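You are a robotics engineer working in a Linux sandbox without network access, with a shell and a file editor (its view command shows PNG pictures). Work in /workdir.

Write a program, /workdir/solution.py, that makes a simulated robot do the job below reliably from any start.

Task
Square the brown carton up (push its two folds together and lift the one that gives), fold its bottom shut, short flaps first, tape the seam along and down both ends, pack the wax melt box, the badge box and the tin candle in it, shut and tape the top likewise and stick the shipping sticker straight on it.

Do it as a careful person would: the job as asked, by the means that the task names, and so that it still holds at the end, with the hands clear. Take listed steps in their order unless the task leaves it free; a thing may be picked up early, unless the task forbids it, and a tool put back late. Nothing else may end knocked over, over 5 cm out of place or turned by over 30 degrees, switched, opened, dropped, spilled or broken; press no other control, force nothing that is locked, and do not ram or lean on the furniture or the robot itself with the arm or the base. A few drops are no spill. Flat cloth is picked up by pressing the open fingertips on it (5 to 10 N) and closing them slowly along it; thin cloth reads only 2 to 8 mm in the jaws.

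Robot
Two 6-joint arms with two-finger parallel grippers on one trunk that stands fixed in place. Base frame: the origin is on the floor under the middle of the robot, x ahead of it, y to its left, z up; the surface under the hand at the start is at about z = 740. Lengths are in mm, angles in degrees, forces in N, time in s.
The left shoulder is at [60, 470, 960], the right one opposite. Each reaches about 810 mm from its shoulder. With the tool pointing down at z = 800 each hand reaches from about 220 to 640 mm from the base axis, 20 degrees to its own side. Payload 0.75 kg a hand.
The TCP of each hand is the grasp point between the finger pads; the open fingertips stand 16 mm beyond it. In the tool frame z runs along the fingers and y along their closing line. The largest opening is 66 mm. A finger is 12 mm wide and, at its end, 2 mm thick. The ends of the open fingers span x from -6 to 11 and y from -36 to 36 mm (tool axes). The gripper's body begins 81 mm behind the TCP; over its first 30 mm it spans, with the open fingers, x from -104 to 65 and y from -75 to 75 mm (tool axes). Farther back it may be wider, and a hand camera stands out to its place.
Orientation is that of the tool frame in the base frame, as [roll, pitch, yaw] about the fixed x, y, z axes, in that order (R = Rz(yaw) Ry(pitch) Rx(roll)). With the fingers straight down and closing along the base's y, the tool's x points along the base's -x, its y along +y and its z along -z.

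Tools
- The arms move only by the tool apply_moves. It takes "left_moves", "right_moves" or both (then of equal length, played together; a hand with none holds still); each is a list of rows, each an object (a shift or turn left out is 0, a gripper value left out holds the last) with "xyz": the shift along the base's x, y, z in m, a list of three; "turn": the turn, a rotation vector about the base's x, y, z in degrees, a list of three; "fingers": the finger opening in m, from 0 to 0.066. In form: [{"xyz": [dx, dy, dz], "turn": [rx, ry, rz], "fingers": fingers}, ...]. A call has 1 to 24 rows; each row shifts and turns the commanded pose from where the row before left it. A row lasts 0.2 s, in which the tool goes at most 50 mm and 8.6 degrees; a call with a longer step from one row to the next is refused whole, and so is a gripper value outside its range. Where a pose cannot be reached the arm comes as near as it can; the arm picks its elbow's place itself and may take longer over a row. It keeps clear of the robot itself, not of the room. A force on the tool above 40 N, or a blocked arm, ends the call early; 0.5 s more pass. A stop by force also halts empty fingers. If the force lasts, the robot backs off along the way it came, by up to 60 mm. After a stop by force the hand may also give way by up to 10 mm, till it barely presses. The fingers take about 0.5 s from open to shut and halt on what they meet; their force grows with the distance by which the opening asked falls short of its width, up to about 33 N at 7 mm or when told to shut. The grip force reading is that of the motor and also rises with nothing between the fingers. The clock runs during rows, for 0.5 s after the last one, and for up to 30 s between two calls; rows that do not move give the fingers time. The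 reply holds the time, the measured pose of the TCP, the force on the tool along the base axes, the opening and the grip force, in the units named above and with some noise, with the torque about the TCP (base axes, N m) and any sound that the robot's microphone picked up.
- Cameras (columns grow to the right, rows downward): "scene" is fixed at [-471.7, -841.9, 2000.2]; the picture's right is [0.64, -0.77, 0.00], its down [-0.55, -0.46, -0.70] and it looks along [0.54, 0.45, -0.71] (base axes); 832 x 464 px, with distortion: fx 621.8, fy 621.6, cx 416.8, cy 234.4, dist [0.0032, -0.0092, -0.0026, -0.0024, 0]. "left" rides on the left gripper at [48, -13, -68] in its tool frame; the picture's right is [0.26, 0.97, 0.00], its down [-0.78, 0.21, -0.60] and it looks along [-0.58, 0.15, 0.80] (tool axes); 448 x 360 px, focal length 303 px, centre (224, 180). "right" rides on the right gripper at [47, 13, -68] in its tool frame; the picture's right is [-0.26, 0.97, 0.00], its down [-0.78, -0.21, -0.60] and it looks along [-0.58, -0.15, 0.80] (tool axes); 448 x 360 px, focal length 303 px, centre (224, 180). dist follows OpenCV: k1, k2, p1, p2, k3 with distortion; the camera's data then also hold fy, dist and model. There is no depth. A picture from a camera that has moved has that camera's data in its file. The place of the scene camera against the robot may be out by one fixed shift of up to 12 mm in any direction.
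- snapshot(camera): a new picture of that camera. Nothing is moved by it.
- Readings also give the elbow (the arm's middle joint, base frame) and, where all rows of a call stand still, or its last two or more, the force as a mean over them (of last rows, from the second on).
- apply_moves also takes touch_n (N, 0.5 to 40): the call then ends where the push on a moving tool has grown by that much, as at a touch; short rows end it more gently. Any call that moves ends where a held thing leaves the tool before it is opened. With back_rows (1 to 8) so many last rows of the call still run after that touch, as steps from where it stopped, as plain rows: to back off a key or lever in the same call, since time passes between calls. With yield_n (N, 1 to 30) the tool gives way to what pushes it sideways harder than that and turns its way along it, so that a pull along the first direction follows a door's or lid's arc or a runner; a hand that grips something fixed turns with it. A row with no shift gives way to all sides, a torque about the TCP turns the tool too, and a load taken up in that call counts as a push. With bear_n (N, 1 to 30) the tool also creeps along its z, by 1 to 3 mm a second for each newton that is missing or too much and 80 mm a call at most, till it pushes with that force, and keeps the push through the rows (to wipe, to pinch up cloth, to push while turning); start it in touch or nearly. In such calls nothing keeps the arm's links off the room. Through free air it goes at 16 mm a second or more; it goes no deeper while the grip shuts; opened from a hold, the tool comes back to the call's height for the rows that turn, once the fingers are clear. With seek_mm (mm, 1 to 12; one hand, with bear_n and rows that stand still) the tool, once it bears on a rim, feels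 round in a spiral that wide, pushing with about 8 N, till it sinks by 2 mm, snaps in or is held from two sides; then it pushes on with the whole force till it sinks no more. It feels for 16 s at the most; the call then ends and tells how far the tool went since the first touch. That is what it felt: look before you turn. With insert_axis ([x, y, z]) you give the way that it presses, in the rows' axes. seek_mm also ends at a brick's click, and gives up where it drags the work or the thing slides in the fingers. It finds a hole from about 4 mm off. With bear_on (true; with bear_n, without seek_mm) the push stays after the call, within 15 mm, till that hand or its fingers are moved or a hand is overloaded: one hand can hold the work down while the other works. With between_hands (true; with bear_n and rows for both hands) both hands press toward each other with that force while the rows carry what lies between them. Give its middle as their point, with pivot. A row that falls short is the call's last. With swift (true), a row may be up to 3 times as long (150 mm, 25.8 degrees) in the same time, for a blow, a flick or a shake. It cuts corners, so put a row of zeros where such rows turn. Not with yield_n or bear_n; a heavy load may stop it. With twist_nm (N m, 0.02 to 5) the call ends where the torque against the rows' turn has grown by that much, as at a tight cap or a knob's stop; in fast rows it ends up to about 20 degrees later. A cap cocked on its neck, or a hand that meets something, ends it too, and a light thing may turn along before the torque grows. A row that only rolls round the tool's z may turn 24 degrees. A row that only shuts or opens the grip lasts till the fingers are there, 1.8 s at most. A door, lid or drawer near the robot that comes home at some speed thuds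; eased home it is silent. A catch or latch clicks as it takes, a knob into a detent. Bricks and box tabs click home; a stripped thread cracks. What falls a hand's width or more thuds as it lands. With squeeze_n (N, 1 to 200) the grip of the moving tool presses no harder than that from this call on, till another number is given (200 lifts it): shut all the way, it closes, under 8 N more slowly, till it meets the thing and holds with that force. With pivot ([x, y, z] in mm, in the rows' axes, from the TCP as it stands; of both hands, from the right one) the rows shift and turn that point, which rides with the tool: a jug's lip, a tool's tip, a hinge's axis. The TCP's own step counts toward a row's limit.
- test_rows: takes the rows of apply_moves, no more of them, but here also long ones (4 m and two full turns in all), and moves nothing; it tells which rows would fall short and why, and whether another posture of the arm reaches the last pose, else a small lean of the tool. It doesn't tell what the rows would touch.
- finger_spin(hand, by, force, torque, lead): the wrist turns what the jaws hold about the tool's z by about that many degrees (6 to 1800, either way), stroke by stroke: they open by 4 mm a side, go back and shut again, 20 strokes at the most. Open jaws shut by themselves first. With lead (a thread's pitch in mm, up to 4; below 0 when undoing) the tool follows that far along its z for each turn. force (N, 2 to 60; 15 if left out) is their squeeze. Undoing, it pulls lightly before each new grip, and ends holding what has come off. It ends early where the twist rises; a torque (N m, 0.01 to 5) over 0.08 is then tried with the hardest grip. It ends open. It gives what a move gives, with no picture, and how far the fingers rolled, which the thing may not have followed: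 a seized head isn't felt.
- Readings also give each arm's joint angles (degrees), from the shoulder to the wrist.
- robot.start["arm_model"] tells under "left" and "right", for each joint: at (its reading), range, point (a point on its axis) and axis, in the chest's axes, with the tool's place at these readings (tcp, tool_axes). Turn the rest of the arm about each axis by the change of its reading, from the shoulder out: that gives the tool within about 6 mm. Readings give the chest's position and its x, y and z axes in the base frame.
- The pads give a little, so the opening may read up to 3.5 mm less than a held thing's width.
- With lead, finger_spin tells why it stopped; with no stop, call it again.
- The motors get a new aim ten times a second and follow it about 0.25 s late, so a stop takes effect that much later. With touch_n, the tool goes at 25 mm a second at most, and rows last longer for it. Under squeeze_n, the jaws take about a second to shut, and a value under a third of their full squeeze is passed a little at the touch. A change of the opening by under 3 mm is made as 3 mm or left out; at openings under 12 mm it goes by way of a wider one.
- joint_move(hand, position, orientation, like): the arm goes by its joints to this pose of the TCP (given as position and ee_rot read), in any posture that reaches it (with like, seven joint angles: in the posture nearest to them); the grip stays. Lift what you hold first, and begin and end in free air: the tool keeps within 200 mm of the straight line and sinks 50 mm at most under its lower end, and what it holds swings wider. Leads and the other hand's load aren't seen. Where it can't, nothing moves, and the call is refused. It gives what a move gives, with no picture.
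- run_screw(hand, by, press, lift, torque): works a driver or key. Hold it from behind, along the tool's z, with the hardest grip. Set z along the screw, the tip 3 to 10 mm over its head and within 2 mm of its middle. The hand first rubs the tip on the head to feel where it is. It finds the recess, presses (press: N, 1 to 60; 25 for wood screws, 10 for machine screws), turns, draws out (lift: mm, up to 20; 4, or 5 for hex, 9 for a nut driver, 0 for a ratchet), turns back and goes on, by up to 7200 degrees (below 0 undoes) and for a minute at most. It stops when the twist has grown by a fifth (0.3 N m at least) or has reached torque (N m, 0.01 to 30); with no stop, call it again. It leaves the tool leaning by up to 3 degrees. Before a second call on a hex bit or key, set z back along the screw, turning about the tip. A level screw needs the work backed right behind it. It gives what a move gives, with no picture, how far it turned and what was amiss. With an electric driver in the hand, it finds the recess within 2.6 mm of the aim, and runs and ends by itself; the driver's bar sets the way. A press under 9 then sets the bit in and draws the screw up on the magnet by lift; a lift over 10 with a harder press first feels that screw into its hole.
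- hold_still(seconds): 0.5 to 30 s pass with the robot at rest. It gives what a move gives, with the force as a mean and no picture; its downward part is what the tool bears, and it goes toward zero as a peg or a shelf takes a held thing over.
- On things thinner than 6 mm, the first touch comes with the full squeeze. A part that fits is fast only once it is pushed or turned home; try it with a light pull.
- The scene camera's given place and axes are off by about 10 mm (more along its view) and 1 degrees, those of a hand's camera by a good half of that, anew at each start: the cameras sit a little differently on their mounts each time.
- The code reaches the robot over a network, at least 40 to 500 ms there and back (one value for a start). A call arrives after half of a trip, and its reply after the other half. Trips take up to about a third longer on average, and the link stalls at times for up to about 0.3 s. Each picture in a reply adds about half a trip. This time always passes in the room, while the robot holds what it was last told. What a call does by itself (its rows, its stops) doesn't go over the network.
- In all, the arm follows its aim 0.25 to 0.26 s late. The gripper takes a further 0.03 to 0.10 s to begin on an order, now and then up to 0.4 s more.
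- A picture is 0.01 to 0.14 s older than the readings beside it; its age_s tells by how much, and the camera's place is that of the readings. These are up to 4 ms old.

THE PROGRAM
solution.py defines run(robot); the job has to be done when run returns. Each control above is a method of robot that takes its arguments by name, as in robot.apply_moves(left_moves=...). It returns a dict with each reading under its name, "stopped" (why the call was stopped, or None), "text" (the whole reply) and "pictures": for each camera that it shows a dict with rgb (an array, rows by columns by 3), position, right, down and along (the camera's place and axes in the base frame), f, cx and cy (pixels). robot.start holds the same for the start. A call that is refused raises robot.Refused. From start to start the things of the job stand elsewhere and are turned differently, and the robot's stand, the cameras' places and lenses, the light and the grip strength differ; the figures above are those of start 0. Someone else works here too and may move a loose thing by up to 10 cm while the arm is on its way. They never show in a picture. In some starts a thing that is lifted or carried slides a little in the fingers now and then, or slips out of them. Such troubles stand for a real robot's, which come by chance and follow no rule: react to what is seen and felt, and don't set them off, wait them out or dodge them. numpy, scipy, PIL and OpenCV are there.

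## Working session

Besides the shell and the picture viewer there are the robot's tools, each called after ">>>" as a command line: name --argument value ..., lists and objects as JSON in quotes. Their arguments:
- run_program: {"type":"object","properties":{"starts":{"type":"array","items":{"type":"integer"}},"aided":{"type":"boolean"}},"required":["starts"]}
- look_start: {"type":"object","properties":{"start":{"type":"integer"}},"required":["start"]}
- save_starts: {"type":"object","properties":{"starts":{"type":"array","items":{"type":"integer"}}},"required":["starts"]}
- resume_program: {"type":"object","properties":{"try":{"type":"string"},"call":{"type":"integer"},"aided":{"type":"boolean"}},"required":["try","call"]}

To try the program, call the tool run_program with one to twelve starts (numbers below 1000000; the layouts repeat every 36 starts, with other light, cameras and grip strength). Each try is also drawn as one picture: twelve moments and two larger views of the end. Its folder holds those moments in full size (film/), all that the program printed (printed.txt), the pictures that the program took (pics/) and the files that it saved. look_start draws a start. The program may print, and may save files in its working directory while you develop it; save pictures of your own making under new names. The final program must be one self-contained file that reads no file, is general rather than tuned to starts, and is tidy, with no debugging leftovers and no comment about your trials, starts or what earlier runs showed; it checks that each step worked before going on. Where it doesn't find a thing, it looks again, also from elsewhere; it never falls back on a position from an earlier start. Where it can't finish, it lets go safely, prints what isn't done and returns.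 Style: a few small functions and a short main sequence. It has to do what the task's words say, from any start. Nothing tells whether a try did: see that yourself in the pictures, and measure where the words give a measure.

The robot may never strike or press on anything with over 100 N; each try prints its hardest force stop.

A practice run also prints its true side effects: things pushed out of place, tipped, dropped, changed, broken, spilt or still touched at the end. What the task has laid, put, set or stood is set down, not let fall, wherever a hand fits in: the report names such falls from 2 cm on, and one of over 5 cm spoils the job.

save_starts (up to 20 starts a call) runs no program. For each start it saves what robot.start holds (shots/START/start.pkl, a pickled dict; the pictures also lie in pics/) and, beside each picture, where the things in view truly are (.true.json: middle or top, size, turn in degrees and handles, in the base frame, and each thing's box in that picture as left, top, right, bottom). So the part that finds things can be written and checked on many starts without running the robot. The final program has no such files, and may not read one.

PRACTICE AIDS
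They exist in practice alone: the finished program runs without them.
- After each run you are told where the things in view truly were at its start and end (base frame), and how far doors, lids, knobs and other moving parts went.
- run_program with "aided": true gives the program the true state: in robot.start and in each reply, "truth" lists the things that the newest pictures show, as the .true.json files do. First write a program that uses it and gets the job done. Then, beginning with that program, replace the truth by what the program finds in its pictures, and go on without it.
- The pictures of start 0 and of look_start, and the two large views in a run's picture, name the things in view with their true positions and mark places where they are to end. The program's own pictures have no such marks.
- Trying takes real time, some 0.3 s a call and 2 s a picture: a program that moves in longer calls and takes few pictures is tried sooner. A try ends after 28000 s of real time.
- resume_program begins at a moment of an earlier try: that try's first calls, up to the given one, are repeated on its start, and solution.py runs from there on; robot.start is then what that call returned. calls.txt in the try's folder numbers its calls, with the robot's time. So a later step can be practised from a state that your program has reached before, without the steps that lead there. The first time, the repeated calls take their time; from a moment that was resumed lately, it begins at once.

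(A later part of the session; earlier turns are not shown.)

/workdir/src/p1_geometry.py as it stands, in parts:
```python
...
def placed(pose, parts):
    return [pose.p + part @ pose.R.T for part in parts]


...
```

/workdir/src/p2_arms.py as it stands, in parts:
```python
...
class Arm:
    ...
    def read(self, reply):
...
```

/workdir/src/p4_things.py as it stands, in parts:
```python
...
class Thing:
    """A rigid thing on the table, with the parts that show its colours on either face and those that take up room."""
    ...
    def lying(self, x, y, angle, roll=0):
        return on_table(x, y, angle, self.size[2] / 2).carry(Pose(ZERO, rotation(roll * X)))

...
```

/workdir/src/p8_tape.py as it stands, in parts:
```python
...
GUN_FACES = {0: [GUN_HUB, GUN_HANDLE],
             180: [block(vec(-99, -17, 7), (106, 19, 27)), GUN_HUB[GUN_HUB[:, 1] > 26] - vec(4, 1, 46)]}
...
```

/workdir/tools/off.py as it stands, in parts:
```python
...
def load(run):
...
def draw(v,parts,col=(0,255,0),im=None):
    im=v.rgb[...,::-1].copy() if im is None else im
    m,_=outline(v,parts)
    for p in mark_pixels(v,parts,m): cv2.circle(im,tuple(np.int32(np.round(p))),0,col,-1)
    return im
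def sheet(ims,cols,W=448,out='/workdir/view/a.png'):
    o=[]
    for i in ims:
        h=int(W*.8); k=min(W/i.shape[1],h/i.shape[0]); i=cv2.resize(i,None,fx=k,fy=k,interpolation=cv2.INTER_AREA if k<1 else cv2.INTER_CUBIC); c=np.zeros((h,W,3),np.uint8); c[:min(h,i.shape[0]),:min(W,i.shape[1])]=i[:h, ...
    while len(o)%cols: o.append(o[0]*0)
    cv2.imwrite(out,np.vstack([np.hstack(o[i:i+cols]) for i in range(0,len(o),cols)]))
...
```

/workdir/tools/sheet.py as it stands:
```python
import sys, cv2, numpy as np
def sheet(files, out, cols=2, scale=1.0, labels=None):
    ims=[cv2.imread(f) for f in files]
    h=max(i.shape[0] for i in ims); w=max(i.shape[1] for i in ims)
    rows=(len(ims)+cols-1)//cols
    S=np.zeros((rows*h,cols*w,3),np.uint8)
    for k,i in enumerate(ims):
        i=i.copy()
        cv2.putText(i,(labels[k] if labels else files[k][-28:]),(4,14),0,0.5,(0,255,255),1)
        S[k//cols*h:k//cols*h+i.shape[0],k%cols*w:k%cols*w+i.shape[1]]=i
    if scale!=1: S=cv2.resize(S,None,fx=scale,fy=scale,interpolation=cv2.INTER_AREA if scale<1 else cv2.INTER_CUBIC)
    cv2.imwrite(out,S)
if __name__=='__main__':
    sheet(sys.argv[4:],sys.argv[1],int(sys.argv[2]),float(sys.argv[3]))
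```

View /workdir/view/a.png

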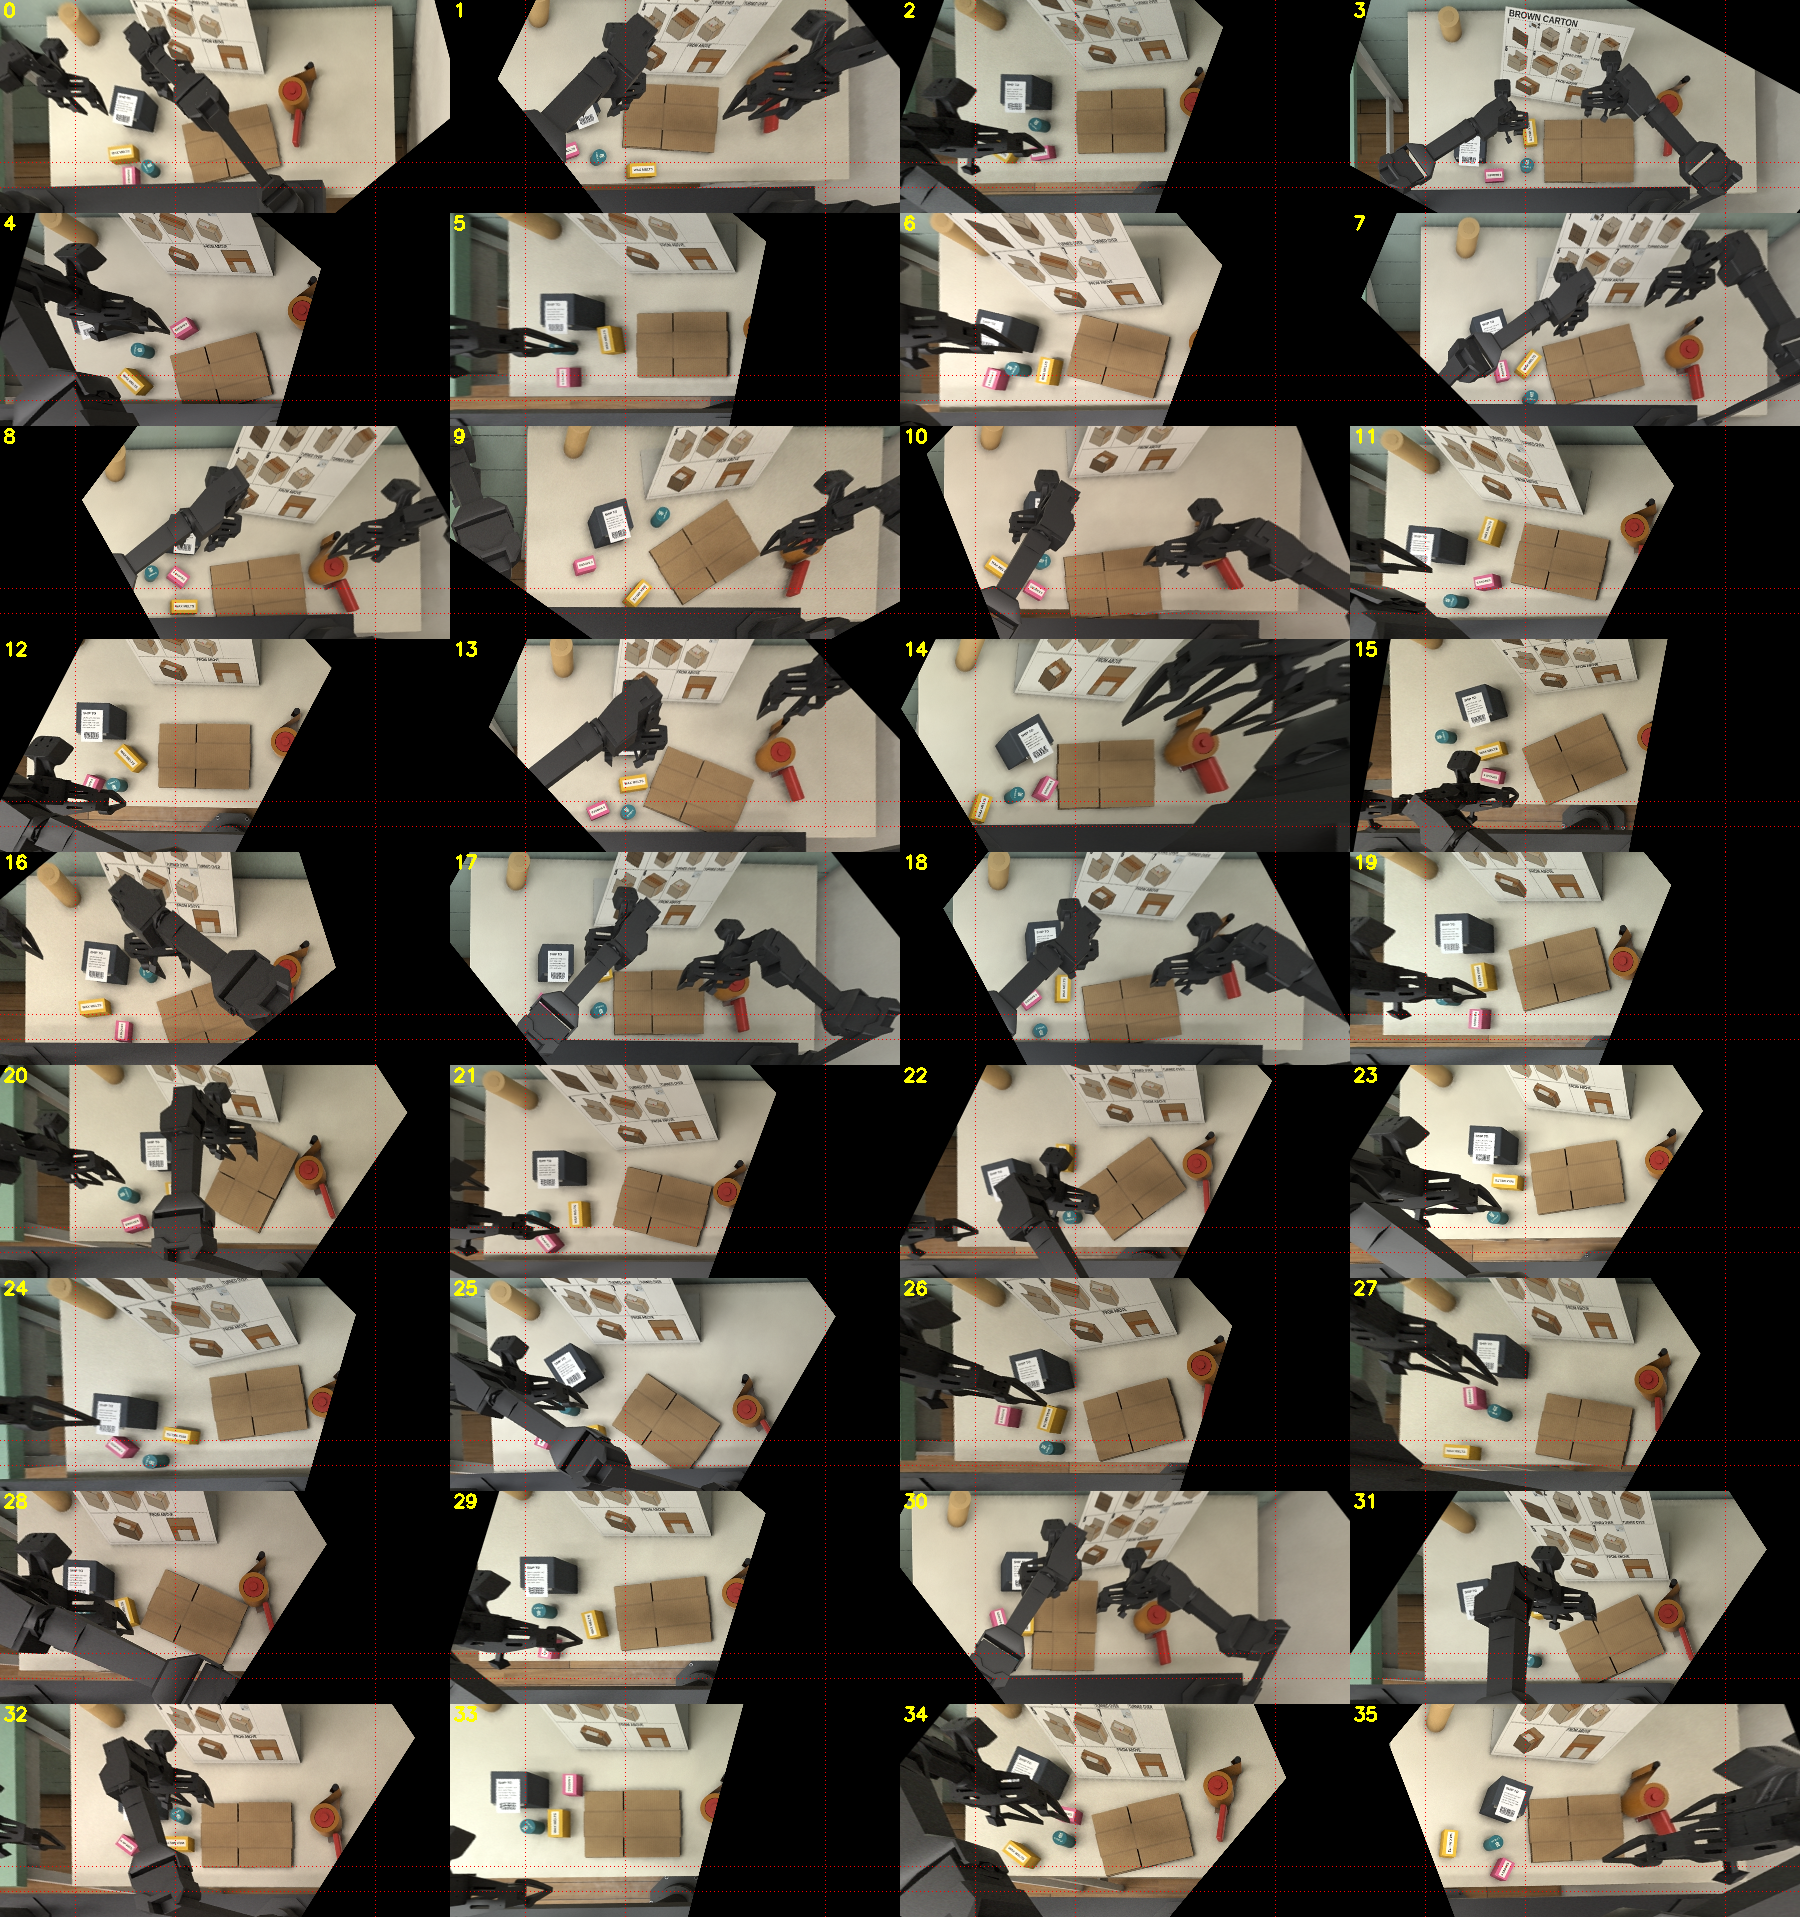

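```bash
cd /workdir; cat > /tmp/e.py <<'E'
import glob,pickle,numpy as np
for f in sorted(glob.glob('/workdir/runs/0[5-9]*/shots.pkl')):
    try: S=pickle.load(open(f,'rb'))['shots']
    except Exception as e: continue
    last=None
    for s in S:
        t=s['truth'].get('red tape gun')
        if t and t['tilt']>15 and t['centre'][2]<900 and 'see_hold' not in s['by']:
            key=(round(t['centre'][0]/15),round(t['centre'][1]/15),round(t['tilt']/20))
            if key!=last: print(f[14:-10],s['n'],t['centre'],t['yaw'],t['tilt'],np.round(np.array(t['handles'][0])-t['centre']))
            last=key
E
python3 /tmp/e.py; python3 tools/show.py 089_start36 4 448 118 119 121 123 125 127 130 132 134 136 139 141
```

```text
082_start33 360 [493.0, -574.0, 767.0] 141.0 176 [ 61. -72.  -6.]
082_start33 368 [490.0, -578.0, 767.0] 140.0 175 [ 61. -73.  -6.]
082_start33 370 [492.0, -577.0, 767.0] 140.0 176 [ 60. -73.  -6.]
082_start33 372 [490.0, -578.0, 767.0] 140.0 176 [ 61. -74.  -6.]
082_start33 392 [487.0, -586.0, 767.0] 139.0 174 [ 59. -74.  -6.]
082_start33 393 [489.0, -585.0, 767.0] 139.0 176 [ 59. -74.  -6.]
082_start33 399 [487.0, -588.0, 767.0] 139.0 176 [ 59. -75.  -6.]
082_start33 413 [485.0, -593.0, 767.0] 138.0 176 [ 57. -76.  -6.]
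082_start33 454 [479.0, -608.0, 767.0] 136.0 176 [ 54. -77.  -6.]
082_start33 486 [472.0, -619.0, 767.0] 134.0 174 [ 53. -78.  -6.]
082_start33 490 [473.0, -619.0, 767.0] 134.0 176 [ 53. -79.  -6.]
082_start33 494 [471.0, -622.0, 767.0] 134.0 174 [ 52. -79.  -6.]
082_start33 501 [471.0, -624.0, 767.0] 133.0 176 [ 51. -79.  -6.]
082_start33 542 [463.0, -638.0, 767.0] 131.0 174 [ 48. -81.  -6.]
082_start33 574 [457.0, -648.0, 767.0] 130.0 175 [ 46. -82.  -6.]
083_start24 75 [447.0, -469.0, 887.0] -34.0 92 [-69.  48.  45.]
083_start33 75 [445.0, -474.0, 883.0] -37.0 91 [-66.  49.  49.]
083_start33 118 [438.0, -469.0, 885.0] -37.0 91 [-64.  49.  51.]
084_start24 66 [440.0, -570.0, 893.0] 7.0 78 [-17. -20.  92.]
084_start24 68 [442.0, -603.0, 893.0] -67.0 80 [-22.   8.  92.]
084_start24 70 [408.0, -623.0, 892.0] -139.0 78 [ 3. 25. 92.]
084_start24 72 [440.0, -592.0, 894.0] 49.0 95 [-18.   6.  93.]
084_start24 74 [487.0, -577.0, 891.0] -166.0 84 [-1. 15. 94.]
084_start24 76 [469.0, -568.0, 881.0] 176.0 80 [13. 11. 93.]
084_start24 78 [416.0, -596.0, 871.0] 162.0 80 [20.  2. 92.]
084_start24 80 [356.0, -620.0, 851.0] 153.0 80 [ 33. -11.  89.]
084_start24 82 [311.0, -633.0, 829.0] 144.0 82 [ 44. -27.  80.]
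084_start24 84 [307.0, -649.0, 825.0] 131.0 90 [ 39. -45.  74.]
085_start24 416 [673.0, -369.0, 793.0] 93.0 56 [ 15. -92. -16.]
085_start3 319 [399.0, -502.0, 767.0] 103.0 176 [  4. -95.  -6.]
087_start16 106 [431.0, -689.0, 767.0] 6.0 176 [-94.   7.  -6.]
087_start24 176 [429.0, -447.0, 799.0] 167.0 92 [ 91. -22. -19.]
087_start24 267 [425.0, -450.0, 799.0] 168.0 92 [ 91. -19. -19.]
087_start3 106 [420.0, -686.0, 767.0] 5.0 176 [-94.   9.  -6.]
087_start3 121 [403.0, -659.0, 767.0] -85.0 176 [10. 95. -6.]
087_start3 136 [381.0, -658.0, 767.0] -175.0 176 [95. -9. -6.]
087_start3 151 [384.0, -666.0, 767.0] -176.0 176 [ 94. -10.  -6.]
087_start3 155 [385.0, -669.0, 768.0] -176.0 174 [ 94. -11.  -7.]
087_start3 196 [392.0, -686.0, 767.0] -179.0 175 [ 94. -15.  -6.]
087_start3 226 [396.0, -698.0, 767.0] 179.0 175 [ 93. -18.  -6.]
087_start3 227 [396.0, -697.0, 767.0] 179.0 176 [ 94. -18.  -6.]
087_start3 230 [397.0, -700.0, 767.0] 179.0 175 [ 93. -18.  -6.]
087_start3 241 [398.0, -704.0, 767.0] 179.0 176 [ 93. -19.  -6.]
088_start24 215 [291.0, -486.0, 767.0] 111.0 176 [ 18. -93.  -6.]
088_start24 219 [287.0, -488.0, 768.0] 111.0 174 [ 17. -94.  -7.]
088_start24 234 [457.0, -546.0, 767.0] 65.0 176 [-55. -78.  -6.]
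088_start24 249 [391.0, -651.0, 767.0] -176.0 176 [ 94. -11.  -6.]
088_start24 250 [391.0, -654.0, 767.0] -176.0 174 [ 94. -10.  -6.]
088_start24 284 [285.0, -661.0, 767.0] -165.0 175 [94.  7. -6.]
088_start24 298 [388.0, -653.0, 767.0] -175.0 176 [95. -9. -6.]
088_start24 367 [372.0, -500.0, 789.0] 111.0 90 [ 33. -88. -17.]
089_start36 71 [346.0, -606.0, 767.0] 142.0 176 [ 62. -71.  -6.]
089_start36 74 [345.0, -608.0, 767.0] 141.0 176 [ 62. -72.  -6.]
089_start36 88 [380.0, -651.0, 767.0] -176.0 176 [ 94. -12.  -6.]
089_start36 118 [385.0, -463.0, 790.0] -43.0 90 [-66.  63. -26.]
089_start38 72 [528.0, -569.0, 767.0] -178.0 176 [ 93. -14.  -6.]
089_start38 89 [387.0, -644.0, 767.0] -176.0 176 [ 94. -12.  -6.]
089_start38 119 [381.0, -505.0, 789.0] 135.0 90 [ 66. -67. -17.]
```

View /workdir/view/a.png

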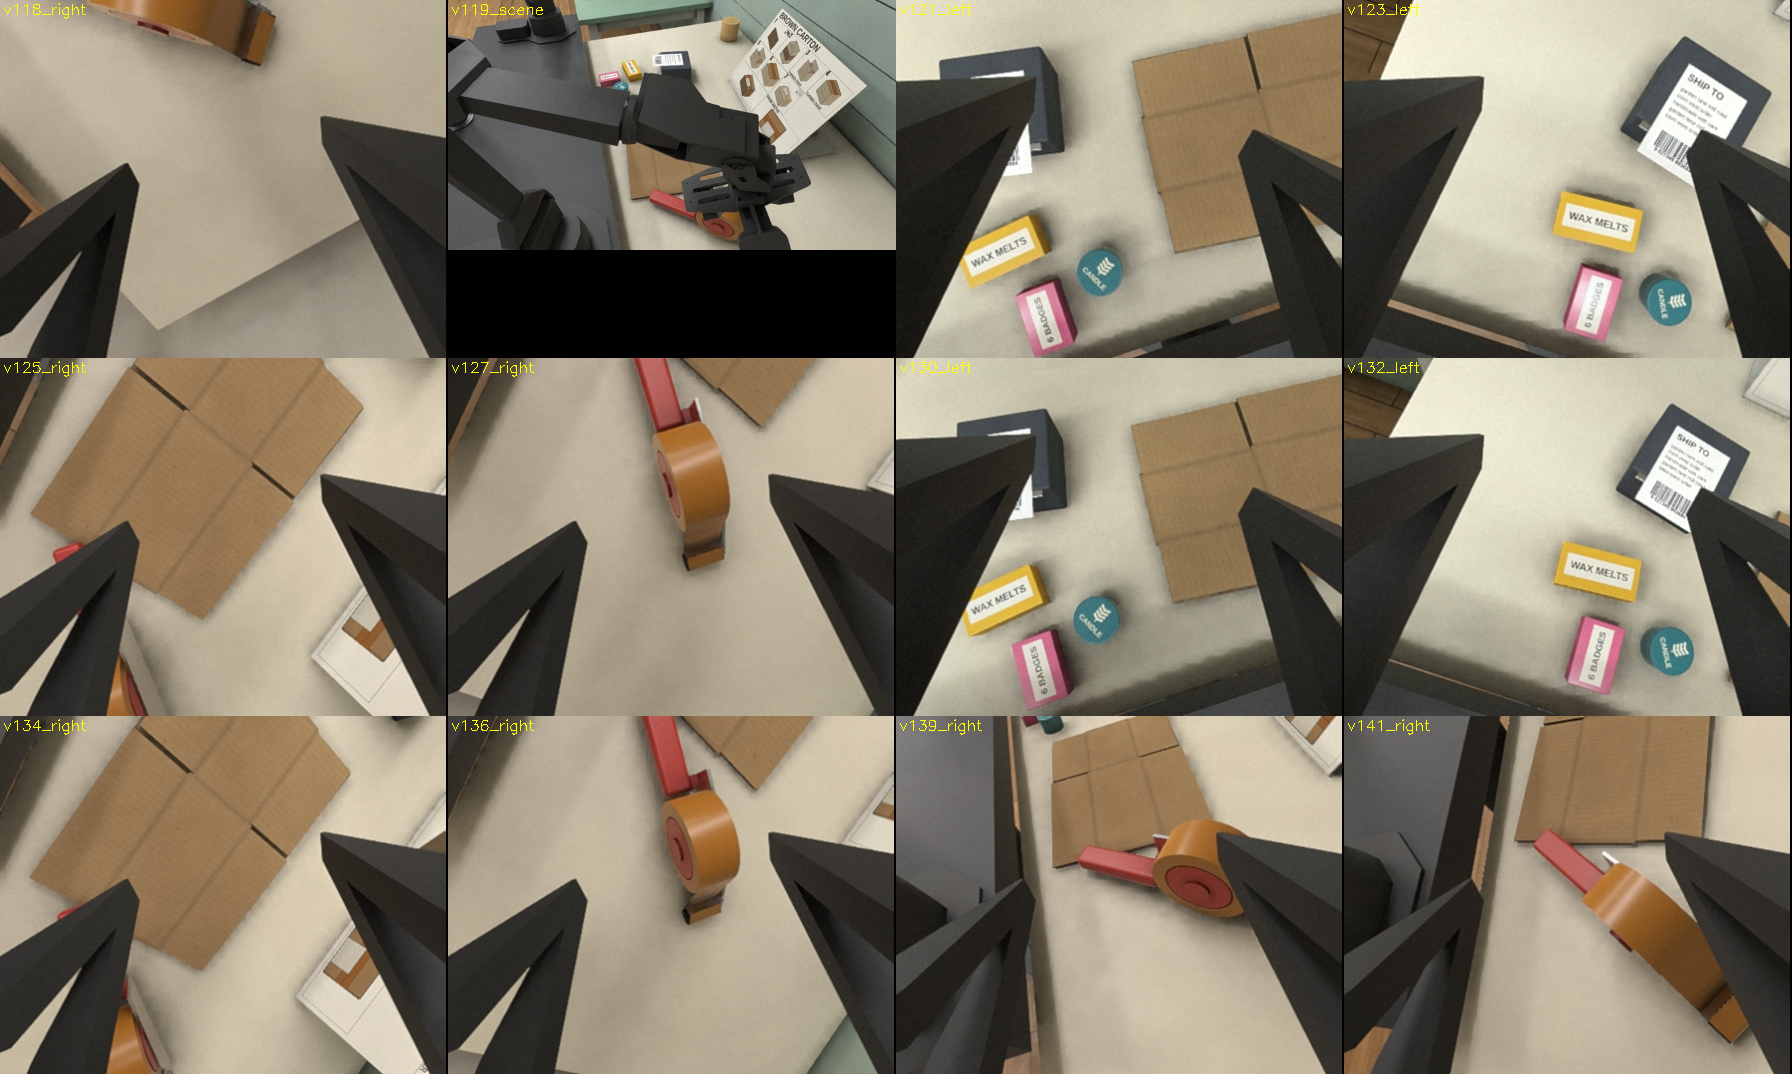

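```bash
cd /workdir; cat > /tmp/e.py <<'E'
exec(open('/workdir/tools/off.py').read())
rig,V,T=load('089_start38'); g=Thing("tape gun", ("red",), (306, 125, 58), 360, GUN_FACES, sure=.52)
vs=[v for v in V if v.n in (157,158,161,162)]
P=g.lying(347,-499,117); Q=g.lying(439,-660,-62,180)
sheet([draw(v,placed(Q,GUN_FACES[180]),(255,0,0),draw(v,placed(P,GUN_FACES[0]))) for v in vs],2,800)
E
python3 /tmp/e.py; W=150 grep -n -A3 "^\[15[89]\]" runs/089_start38/log.txt | cut -c1-150 | head
```

```text
119:[159] jump r 361 -399 1030 q 24 -9 104 -14 88 -91
120-[160] enter r 397.1 -545.9 880.0 e 0.5 0.1 1.0 F 1 0 2 P 0 0 0  op 65.8 q -4 1 122 -16 54 -110
121-  ## [162] grasp_gun tape gun 439.3 -660.6 -61.7 1.0 8.4 | true ([347.0, -499.0, 769.0], 117.0, 0)
122-  ## TROUBLE the tape gun has been moved
```

View /workdir/view/a.png

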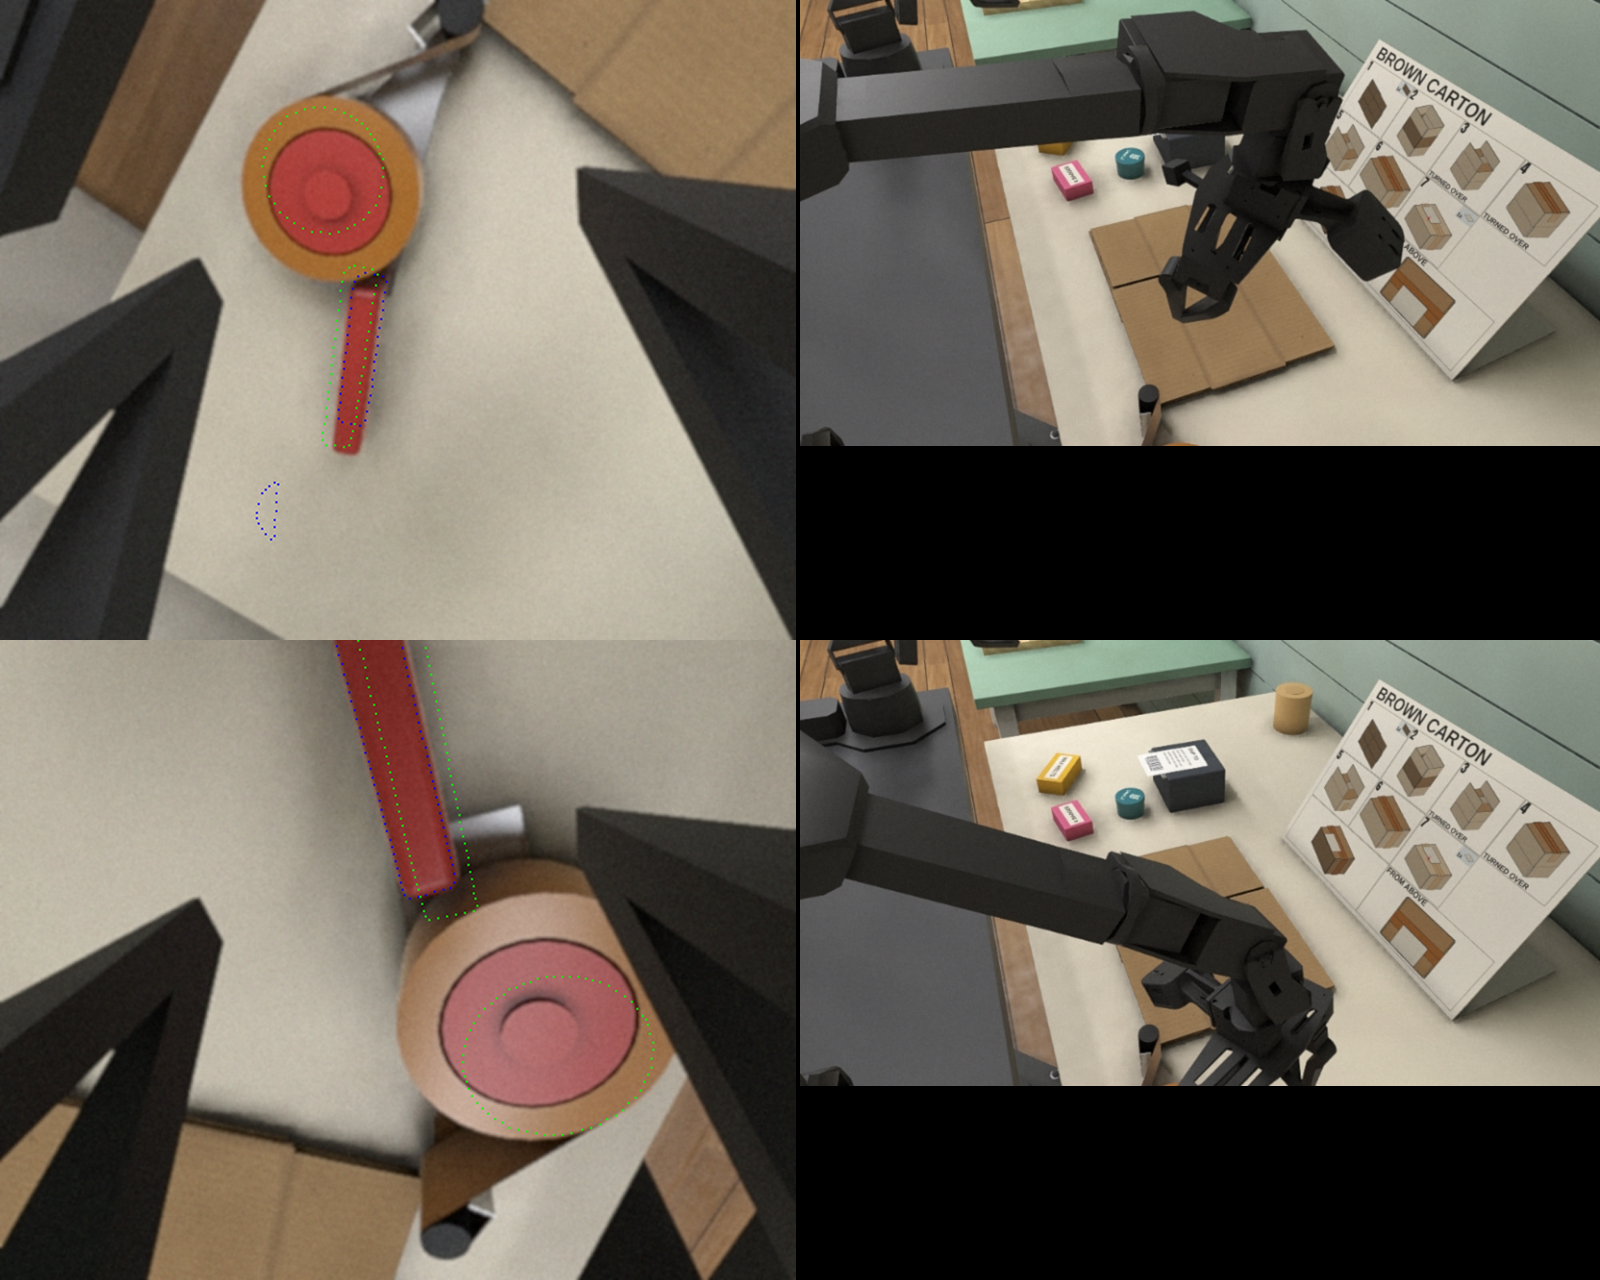

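```bash
cd /workdir; for r in runs/08[259]_start*; do case $r in *089_start36|*089_start38) continue;; esac; [ -f $r/log.txt ] || continue; echo "$(basename $r): $(awk '/^====/{s=$2} /TROUBLE/{sub(/.*TROUBLE /,""); print s": "substr($0,1,42)}' $r/log.txt | grep -v 'nothing in common' | uniq -c | awk '{$1=$1};1' | head -7 | tr '\n' ';')"; done | cut -c1-420
```

```text
082_start0: 3 tape_bottom: a move was stopped: out of reach;2 tape_bottom: a move was stopped: stopped in row 20 (rig;
082_start13: 1 tape_bottom: it did not work;
082_start16: 6 flare: a hand has landed on the carton;
082_start24: 
082_start3: 4 tape_bottom: a move was stopped: out of reach;
082_start33: 1 tape_bottom: a move was stopped: stopped in row 10 (rig;13 tape_bottom: the tape gun is nowhere to be seen;
082_start8: 7 clear_the_bench: a move was stopped: out of reach;
085_start0: 1 fill: the badge box has been moved;1 fill: the badge box is nowhere to be seen;1 fill: the left arm cannot follow its path;5 fill: the badge box has been moved;1 fill: the left arm cannot follow its path;3 fill: the badge box has been moved;13 fill: the right arm cannot follow its path;
085_start15: 1 clear_the_bench: the wax melt box has been moved;1 clear_the_bench: a move was stopped: out of reach;5 clear_the_bench: the wax melt box has been moved;
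085_start16: 
085_start24: 2 clear_the_bench: a move was stopped: out of reach;1 tape_bottom: a move was stopped: stopped in row 15 (rig;13 tape_bottom: the right arm cannot follow its path;1 flare: the carton has been moved;5 flare: the carton is not in a state that is recog;
085_start3: 1 tape_bottom: the tape gun has slipped in the fingers;1 tape_bottom: a move was stopped: stopped in row 4 (righ;1 tape_bottom: a move was stopped: stopped in row 16 (rig;1 tape_bottom: the tape gun has slipped in the fingers;
085_start33: 
085_start8: 5 stand: the carton is not in a state that is recog;
089_start1: 
089_start13: 1 clear_the_bench: the left hand has no proper hold;1 erect: it did not work;
089_start15: 1 fill: the carton has been moved;1 fill: the wax melt box has been moved;1 fill: the left hand has no proper hold;1 tape_top: the tape did not stick to the far end;6 tape_top: the right arm cannot follow its path;1 sticker: the right arm cannot follow its path;5 sticker: the sticker is nowhere to be seen;
089_start17: 1 fill: the wax melt box has been moved;1 shut_top: a hand has landed on the carton;1 tape_top: the tape did not stick to the far end;6 tape_top: the right arm cannot follow its path;1 sticker: the right arm cannot follow its path;1 sticker: a move was stopped: stopped in row 5 (left;2 sticker: the right arm cannot follow its path;
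089_start20: 
089_start24: 
089_start3: 
089_start34: 4 clear_the_bench: the badge box is nowhere to be seen;
089_start5: 
089_start8: 
```

```bash
cd /workdir; W=170 tools/st 089_start13 clear_the_bench | head -24;  W=190 tools/st 089_start13 erect | head -30; W=150 tools/st 089_start17 sticker | head -20
```

```text
==== clear_the_bench call 40 real 257 sim 47.0
## [43] look_at tape gun 436.3 -577.3 18.8 8.3 | true ([443.0, -577.0, 769.0], 20.0, 0)
## [47] grasp_gun tape gun 434.3 -581.2 18.9 8.9 | true ([443.0, -577.0, 769.0], 20.0, 0)
## [57] look_at tape gun 423.3 -642.9 4.9 8.2 | true ([430.0, -643.0, 769.0], 6.0, 0)
## [60] look_at badge box 269.2 106.7 -66.7 8.1 | true ([269.0, 108.0, 754.0], 114.0, 0)
## [64] carry badge box 269.0 108.5 -67.0 6.5 | true ([269.0, 108.0, 754.0], 114.0, 0)
## TROUBLE the left hand has no proper hold
## [78] look_at badge box 340.5 103.4 -67.0 0.0 8.8 | true ([340.0, 105.0, 754.0], 113.0, 0)
## [81] look_at badge box 339.4 102.7 -67.3 8.7 | true ([340.0, 105.0, 754.0], 113.0, 0)
## [85] carry badge box 338.6 106.3 -68.2 6.7 | true ([340.0, 105.0, 754.0], 113.0, 0)
## [97] look_at badge box 332.4 186.1 179.7 8.8 | true ([332.0, 186.0, 754.0], 0.0, 0)
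## [100] look_at tin candle 259.4 -6.2 -20.9 8.2 | true ([261.0, -5.0, 758.0], -42.0, 0)
## [104] carry tin candle 259.8 -5.2 -18.3 8.4 | true ([261.0, -5.0, 758.0], -42.0, 0)
## [117] look_at tin candle 266.0 257.1 148.2 7.8 | true ([265.0, 257.0, 758.0], 114.0, 0)
## [120] look_at wax melt box 370.2 -29.5 98.2 8.1 | true ([371.0, -26.0, 756.0], -81.0, 0)
## [124] carry wax melt box 369.2 -27.2 98.8 6.1 | true ([371.0, -26.0, 756.0], -81.0, 0)
## [136] look_at wax melt box 444.2 185.0 89.8 7.1 | true ([442.0, 188.0, 756.0], -90.0, 0)
==== erect call 136 real 1269 sim 254.4
## [140] check_carton lying 335.9 -282.4 -113.0 1.2 flaps 0 0 0 0 q 0.95 | true 338.3 -281.1 746.4 az -112.6 uz 0.00 vz -0.00 th 2 ft=0 fb=0 rt=0 bt=0 bb=0 lt=0 lb=0
## [156] see_carton lying 341.0 -316.2 -104.7 0.5 flaps 0 0 0 0 q 0.95 | true 343.6 -313.2 746.5 az -104.3 uz 0.00 vz -0.00 th 2 ft=0 fb=0 bt=0 bb=0 lt=0 lb=0
## [160] check_carton lying 340.5 -314.4 -104.8 1.1 flaps 0 0 0 0 q 0.95 | true 343.6 -313.2 746.5 az -104.3 uz 0.00 vz -0.00 th 2 ft=0 fb=0 bt=0 bb=0 lt=0 lb=0
## [177] see_carton lying 345.2 -344.1 -97.5 0.8 flaps 0 0 0 0 q 0.97 | true 348.0 -341.3 746.5 az -97.0 uz 0.00 vz -0.00 th 2 ft=0 fb=0 bt=0 bb=0 lt=0 lb=0
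## [181] check_carton lying 344.7 -342.3 -97.5 1.0 flaps 0 0 0 0 q 0.95 | true 348.0 -341.3 746.5 az -97.0 uz 0.00 vz -0.00 th 2 ft=0 fb=0 bt=0 bb=0 lt=0 lb=0
## [197] see_carton lying 345.8 -344.0 -97.4 1.0 flaps 0 0 0 0 q 0.97 | true 348.7 -341.1 746.5 az -96.9 uz 0.00 vz -0.00 th 2 ft=0 fb=0 bt=0 bb=0 lt=0 lb=0
## [201] check_carton lying 345.3 -341.8 -97.5 1.4 flaps 0 0 0 0 q 0.95 | true 348.7 -341.1 746.5 az -96.9 uz 0.00 vz -0.00 th 2 ft=0 fb=0 bt=0 bb=0 lt=0 lb=0
## [217] see_carton lying 344.9 -346.0 -97.0 0.7 flaps 0 0 0 0 q 0.97 | true 347.5 -342.0 746.5 az -96.5 uz 0.00 vz 0.00 th 2 ft=0 fb=0 bt=0 bb=0 lt=0 lb=0
## [221] check_carton lying 344.2 -342.8 -97.1 1.2 flaps 0 0 0 0 q 0.95 | true 347.5 -342.0 746.5 az -96.5 uz 0.00 vz 0.00 th 2 ft=0 fb=0 bt=0 bb=0 lt=0 lb=0
## TROUBLE it did not work
## [241] see_carton lying 342.8 -343.2 -91.2 0.9 flaps 0 0 0 0 q 0.97 | true 345.5 -341.0 746.5 az -90.7 uz 0.00 vz -0.00 th 2 ft=0 fb=0 bt=0 bb=0 lt=0 lb=0
## [247] check_carton lying 338.9 -341.5 -90.5 1.9 flaps 0 0 0 0 q 0.82 | true 345.4 -341.0 746.3 az -90.7 uz -0.00 vz -0.00 th 2 ft=0 fb=0 rt=0 bt=0 bb=0 lt=0 lb=0
## [294] see_carton lying 342.2 -259.6 -92.3 92.4 flaps 0 0 0 0 q 0.92 | true 344.5 -256.8 818.6 az -91.5 uz -0.00 vz -0.00 th 93 ft=0 fb=0 rt=0 rb=0 bt=0 bb=0 lt=0 lb=0
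==== sticker call 804 real 5116 sim 1517.5
## [809] see_carton upright 306.3 -157.1 -41.0 88.0 flaps 45 88 52 88 q 0.83 | true 310.5 -153.9 792.1 az 137.3 uz -0.00 vz 1.00 th 88 ft=46 rt=88 bt=
## sticker None q 0.00 true ('-182 434 -30', -49, 0)
## [812] look_at sticker 477.9 290.6 0.2 7.0 | true ([480.0, 290.0, 777.0], -90.0, 0)
## TROUBLE the right arm cannot follow its path
## [833] see_carton upright 309.3 -153.0 -41.9 88.8 flaps 46 88 56 88 q 0.69 | true 310.5 -153.9 792.1 az 137.3 uz -0.00 vz 1.00 th 88 ft=46 rt=88 bt=
## sticker None q 0.00 true ('-239 257 166', -64, 89)
## [836] look_at sticker 354.6 230.4 22.8 3.2 3.6 | true ([480.0, 290.0, 777.0], -90.0, 0)
## [839] look_at sticker 503.1 314.5 0.3 0.8 4.7 | true ([480.0, 290.0, 777.0], -90.0, 0)
! stopped in row 5 (left hand): the force on the tool passed its limit at 40 N (the readings are from after the stop); the commanded pose is now the m
## TROUBLE a move was stopped: stopped in row 5 (left hand): the force on the tool passed its limit at 40 N (the readings are from after the stop); th
## sticker None q 0.00 true ('-239 257 166', -64, 89)
## [854] look_at sticker NOT FOUND 0.6 2.3 | true ([480.0, 290.0, 777.0], -90.0, 0)
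## [863] find sticker NOT FOUND 1.9 2.8 | true ([480.0, 290.0, 777.0], -90.0, 0)
## [872] find sticker 502.7 312.8 -0.3 3.8 3.9 | true ([480.0, 290.0, 777.0], -90.0, 0)
## TROUBLE the right arm cannot follow its path
## [893] see_carton upright 309.6 -154.1 -41.8 89.1 flaps 46 88 55 88 q 0.62 | true 310.5 -153.9 792.1 az 137.3 uz -0.00 vz 1.00 th 88 ft=46 rt=88 bt=
## sticker None q 0.00 true ('-174 275 174', -67, 93)
## [896] look_at sticker 519.2 328.2 -5.3 3.0 3.6 | true ([480.0, 290.0, 777.0], -90.0, 0)
## TROUBLE the right arm cannot follow its path
```

```bash
cd /workdir; for r in runs/08[1259]_start*; do case $r in *089_start36|*089_start38) continue;; esac; [ -f $r/log.txt ] || continue; echo "$(basename $r): $(sed -n '1,/^==== stand/p' $r/log.txt | grep -E 'see_carton lying|find_flat' | tail -n +1 | sed -E 's/.*lying (\S+) (\S+) (\S+) (\S+).*/\1 \2 \3 \4/' | awk '{printf "(%.0f %.0f %.0f%s) ",$1,$2,$3,($4>10?" sk"int($4):"")}')"; done | cut -c1-300;  W=150 tools/st 089_start13 erect . | sed -n '/\[181\]/,/\[197\]/p' | grep -v jump | tail -9
```

```text
081_start0: (372 -218 -79) (377 -278 -88) (369 -202 -88 sk92) 
081_start16: (304 -155 -72) (375 -274 -90) (373 -195 -90 sk94) 
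081_start24: (456 -346 -83) (384 -280 -90) (384 -283 -91) (381 -198 -91 sk87) (382 -173 -91 sk70) (379 -202 -90 sk90) 
081_start3: (341 -250 -91) (373 -276 -90) (369 -200 -90 sk90) 
081_start33: (468 -80 -90) 
081_start8: (294 -321 -83) 
082_start0: (372 -217 -78) (378 -281 -89) (375 -203 -90 sk93) 
082_start13: (336 -284 -113) (345 -338 -93) (347 -255 -94 sk92) 
082_start16: (304 -156 -71) (374 -265 -86) (375 -277 -90) (371 -192 -88 sk95) 
082_start24: 
082_start3: (342 -251 -90) (370 -276 -90) (369 -196 -90 sk92) 
082_start33: (469 -80 -90) (382 -276 -89) (379 -194 -90 sk93) 
082_start8: (293 -321 -83) 
085_start0: (372 -217 -79) (377 -279 -89) (372 -197 -89 sk91) 
085_start15: (449 -179 -67) 
085_start16: (303 -157 -71) (377 -275 -89) (372 -199 -88 sk94) 
085_start24: (455 -344 -83) (383 -286 -89) (380 -205 -89 sk88) (380 -191 -89 sk79) (379 -207 -88 sk89) 
085_start3: (342 -250 -90) (370 -277 -90) (370 -193 -90 sk92) 
085_start33: (469 -80 -90) (378 -275 -89) (372 -194 -89 sk92) 
085_start8: (294 -321 -83) (339 -356 -90) (336 -282 -90 sk91) 
089_start1: 
089_start13: (336 -283 -113) (341 -316 -105) (345 -344 -98) (346 -344 -97) (345 -346 -97) (343 -343 -91) (342 -260 -92 sk92) 
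089_start15: (451 -179 -67) (385 -284 -89) (381 -205 -89 sk89) 
089_start17: (353 -134 -88) (377 -275 -89) (371 -204 -90 sk88) 
089_start20: 
089_start24: 
089_start3: 
089_start34: (431 -284 -76) 
089_start5: 
089_start8: 
[185] touch_table r 319.1 -372.3 751.9 e -2.4 -1.0 -1.1 F -1 0 1 P 0 0 0  op 65.7 q 20 15 136 3 30 27
[186] touch_table r 319.0 -372.4 751.6 e -2.5 -1.1 -0.4 F 0 0 2 P 0 0 0  op 65.7 q 19 15 136 3 30 27
[187] touch_table r 318.5 -372.3 750.0 e -2.9 -1.1 -1.0 F -2 -1 4 P 0 0 0  op 65.7 q 20 16 136 3 30 27
[188] touch_table r 318.8 -372.2 749.9 e -2.7 -1.0 -0.1 F -3 -1 11 P 0 0 0  op 65.3 q 20 16 136 3 29 27
[189] touch_table r 319.2 -372.4 749.8 e -2.3 -1.1 0.8 F -5 -4 14 P 0 0 0  op 65.3 q 20 16 136 3 29 27
[190] slide_flat r 323.2 -374.7 749.7 e -1.8 1.3 -0.1 F -6 -1 17 P 0 0 -9  op 65.7 q 19 16 135 3 30 18
[191] slide_flat r 324.8 -377.5 827.4 e -0.2 -1.5 -0.9 F -1 0 -1 P 0 0 0  op 65.7 q 18 2 132 3 46 19
[192] leave r 357.5 -400.7 1028.0 e -2.5 -0.7 -2.0 F -3 0 -3 P 0 0 0  op 65.7 q 12 -9 103 3 88 13
## [197] see_carton lying 345.8 -344.0 -97.4 1.0 flaps 0 0 0 0 q 0.97 | true 348.7 -341.1 746.5 az -96.9 uz 0.00 vz -0.00 th 2 ft=0 fb=0 bt=0 bb=0 lt=
```

```bash
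cd /workdir; for s in 15 17; do W=165 tools/st 089_start$s fill | sed 's/ uz [-0-9.]* vz [-0-9.]*//; s/see_carton upright/see/; s/check_carton upright/chk/'; done; W=165 tools/st 089_start17 shut_top . | grep -B4 -A22 TROUBLE | grep -E "##|bend"| sed 's/ uz [-0-9.]* vz [-0-9.]*//' | head -12
```

```text
==== fill call 430 real 3529 sim 957.0
## [434] chk 329.1 -85.0 1.3 92.1 flaps -88 1 -3 1 q 0.51 | true 327.3 -108.0 792.3 az -179.1 th 87 ft=-41 fb=90 rt=0 bt=-38 bb=90 
## TROUBLE the carton has been moved
## [447] see 327.9 -105.6 0.2 94.1 flaps -51 2 -24 4 q 0.51 | true 327.3 -108.0 792.2 az -179.1 th 87 ft=-41 fb=90 rt=0 bt=-38 bb=90 
## [447] see 326.9 -105.8 0.2 93.5 flaps -52 2 -24 5 q 0.54 | true 327.3 -108.0 792.2 az -179.1 th 87 ft=-41 fb=90 rt=0 bt=-38 bb=90 
## [452] see 329.4 -108.0 1.6 91.9 flaps -42 1 -37 2 q 0.70 | true 327.2 -108.0 792.3 az -179.1 th 87 ft=-41 fb=90 rt=0 rb=90 bt=-38 b
## [456] chk 328.5 -96.4 1.7 90.7 flaps -71 0 -13 2 q 0.50 | true 327.3 -108.0 792.3 az -179.1 th 87 ft=-41 fb=90 rt=0 bt=-38 bb=90
## [467] see 313.4 -60.1 -61.6 93.6 flaps -44 7 -38 4 q 0.70 | true 311.0 -57.5 792.2 az 117.8 th 87 ft=-41 rt=0 rb=90 bt=-38 bb=90 lt
## [470] look_at wax melt box 442.5 281.9 136.2 7.0 | true ([439.0, 283.0, 756.0], -44.0, 0)
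## [474] carry wax melt box 441.8 287.1 -42.9 5.8 5.9 | true ([439.0, 283.0, 756.0], -44.0, 0)
## TROUBLE the wax melt box has been moved
## packed wax melt box False q 0.59 true ('-242 274 -90', 18, 0)
## [491] see 312.6 -59.1 -61.8 92.8 flaps -51 8 -37 4 q 0.68 | true 311.0 -57.5 792.2 az 117.8 th 87 ft=-41 rt=0 rb=90 bt=-38 bb=90 lt
## [494] look_at wax melt box 442.2 282.3 -44.5 6.4 | true ([439.0, 283.0, 756.0], -44.0, 0)
## [498] carry wax melt box 441.6 286.6 -44.5 5.8 5.8 | true ([439.0, 283.0, 756.0], -44.0, 0)
## packed wax melt box True q 0.58 true ('51 -3 -82', -1, 0)
## [515] see 314.1 -59.5 -62.4 94.6 flaps -40 8 -38 3 q 0.68 | true 311.0 -57.5 792.2 az 117.8 th 87 ft=-41 rt=0 rb=90 bt=-38 bb=90 lt
## [518] look_at badge box 373.5 186.7 -179.1 6.8 | true ([371.0, 184.0, 754.0], 1.0, 0)
## [522] carry badge box 371.5 187.8 -179.0 5.7 5.7 | true ([371.0, 184.0, 754.0], 1.0, 0)
## TROUBLE the left hand has no proper hold
## packed badge box False q 0.57 true ('-184 97 -92', 62, 0)
## [542] see 313.2 -59.7 -61.9 92.6 flaps -48 11 -37 4 q 0.67 | true 311.0 -57.5 792.2 az 117.8 th 87 ft=-41 rt=0 rb=90 bt=-38 bb=90 l
## [545] look_at badge box 318.1 148.6 -0.2 1.5 5.4 | true ([315.0, 148.0, 754.0], 0.0, 0)
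## [548] look_at badge box 318.1 151.7 -0.3 5.1 5.1 | true ([315.0, 148.0, 754.0], 0.0, 0)
## [552] carry badge box 316.7 149.9 0.0 4.5 4.5 | true ([315.0, 148.0, 754.0], 0.0, 0)
## [564] look_at badge box 336.3 189.1 -179.3 5.6 5.6 | true ([333.0, 185.0, 754.0], 1.0, 0)
## [568] carry badge box 336.1 188.0 -179.0 4.8 4.8 | true ([333.0, 185.0, 754.0], 1.0, 0)
## packed badge box True q 0.48 true ('-46 -4 -84', 0, 0)
## [585] see 313.8 -59.2 -62.5 94.6 flaps -40 8 -38 3 q 0.65 | true 311.0 -57.5 792.2 az 117.8 th 87 ft=-41 rt=0 rb=90 bt=-38 bb=90 lt
## [588] look_at tin candle 540.4 325.2 -37.0 7.7 | true ([537.0, 324.0, 758.0], 15.0, 0)
## [592] carry tin candle 540.9 325.4 -52.2 7.5 | true ([537.0, 324.0, 758.0], 15.0, 0)
## packed tin candle True q 0.75 true ('-4 -3 -50', 186, 8)
==== fill call 412 real 3137 sim 813.6
## [416] chk 334.0 -110.9 2.5 92.7 flaps -37 0 -39 0 q 0.62 | true 333.3 -109.5 792.3 az -178.3 th 87 ft=-39 fb=90 rt=0 bt=-39 bb=9
## [427] see 312.1 -54.5 -61.4 92.2 flaps -40 -1 -40 10 q 0.80 | true 312.3 -53.5 792.2 az 117.7 th 87 ft=-39 rt=0 rb=90 bt=-39 bb=90 
## [430] look_at wax melt box 579.5 393.7 134.3 7.1 | true ([585.0, 393.0, 756.0], -46.0, 0)
## [434] carry wax melt box 581.0 395.8 -44.8 6.0 6.0 | true ([585.0, 393.0, 756.0], -46.0, 0)
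## TROUBLE the wax melt box has been moved
## packed wax melt box False q 0.60 true ('-263 454 -90', 15, 0)
## [451] see 312.4 -54.5 -61.6 92.0 flaps -39 -2 -40 10 q 0.77 | true 312.3 -53.5 792.2 az 117.7 th 87 ft=-39 rt=0 rb=90 bt=-39 bb=90 
## [454] look_at wax melt box 583.3 394.1 -45.6 7.4 | true ([585.0, 393.0, 756.0], -46.0, 0)
## [458] carry wax melt box 580.5 396.2 -44.7 6.1 | true ([585.0, 393.0, 756.0], -46.0, 0)
## packed wax melt box True q 0.61 true ('53 -3 -82', -1, 0)
## [475] see 312.7 -53.6 -61.7 92.1 flaps -39 0 -40 9 q 0.79 | true 312.3 -53.5 792.2 az 117.7 th 87 ft=-39 rt=0 rb=90 bt=-39 bb=90 lt
## [478] look_at badge box 329.9 324.9 -179.8 8.9 | true ([333.0, 326.0, 754.0], 180.0, 0)
## [482] carry badge box 331.5 326.9 -179.8 6.5 | true ([333.0, 326.0, 754.0], 180.0, 0)
## packed badge box True q 0.65 true ('-49 -1 -84', 181, 0)
## [499] see 312.5 -53.1 -61.7 91.6 flaps -40 0 -40 9 q 0.77 | true 312.3 -53.5 792.2 az 117.7 th 87 ft=-39 rt=0 rb=90 bt=-39 bb=90 lt
## [502] look_at tin candle 298.7 182.1 -159.2 7.5 | true ([300.0, 183.0, 758.0], -90.0, 0)
## [506] carry tin candle 300.1 185.3 -160.1 7.9 | true ([300.0, 183.0, 758.0], -90.0, 0)
## packed tin candle True q 0.79 true ('-5 -3 -50', -111, 7)
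## [575] check_carton upright 375.0 -112.2 -3.4 92.7 flaps -42 88 -40 88 q 0.78 | true 375.5 -112.5 792.3 az 175.8 th 87 ft=-38 fb=90 rt=88 rb=90 bt=
[576] bend l 397.8 27.8 881.8 e 14.6 8.9 11.0 F -4 16 14 P 0 0 0  op 33.8 q 36 30 99 81 45 67
[576] bend r 380.0 -265.6 875.9 e 13.3 -16.4 5.1 F -3 -16 15 P 0 0 0  op 0.0 q 7 12 131 74 56 45
## TROUBLE a hand has landed on the carton
## [593] see_carton upright 384.5 -106.6 -4.4 92.8 flaps -34 88 -40 88 q 0.87 | true 384.5 -104.2 792.2 az 175.0 th 87 ft=-39 fb=90 rt=88 bt=-39 lt=
## [597] check_carton upright 384.1 -104.5 -4.7 92.7 flaps -38 88 -39 88 q 0.61 | true 384.5 -104.2 792.3 az 175.0 th 87 ft=-39 fb=90 rt=88 rb=90 bt=
```

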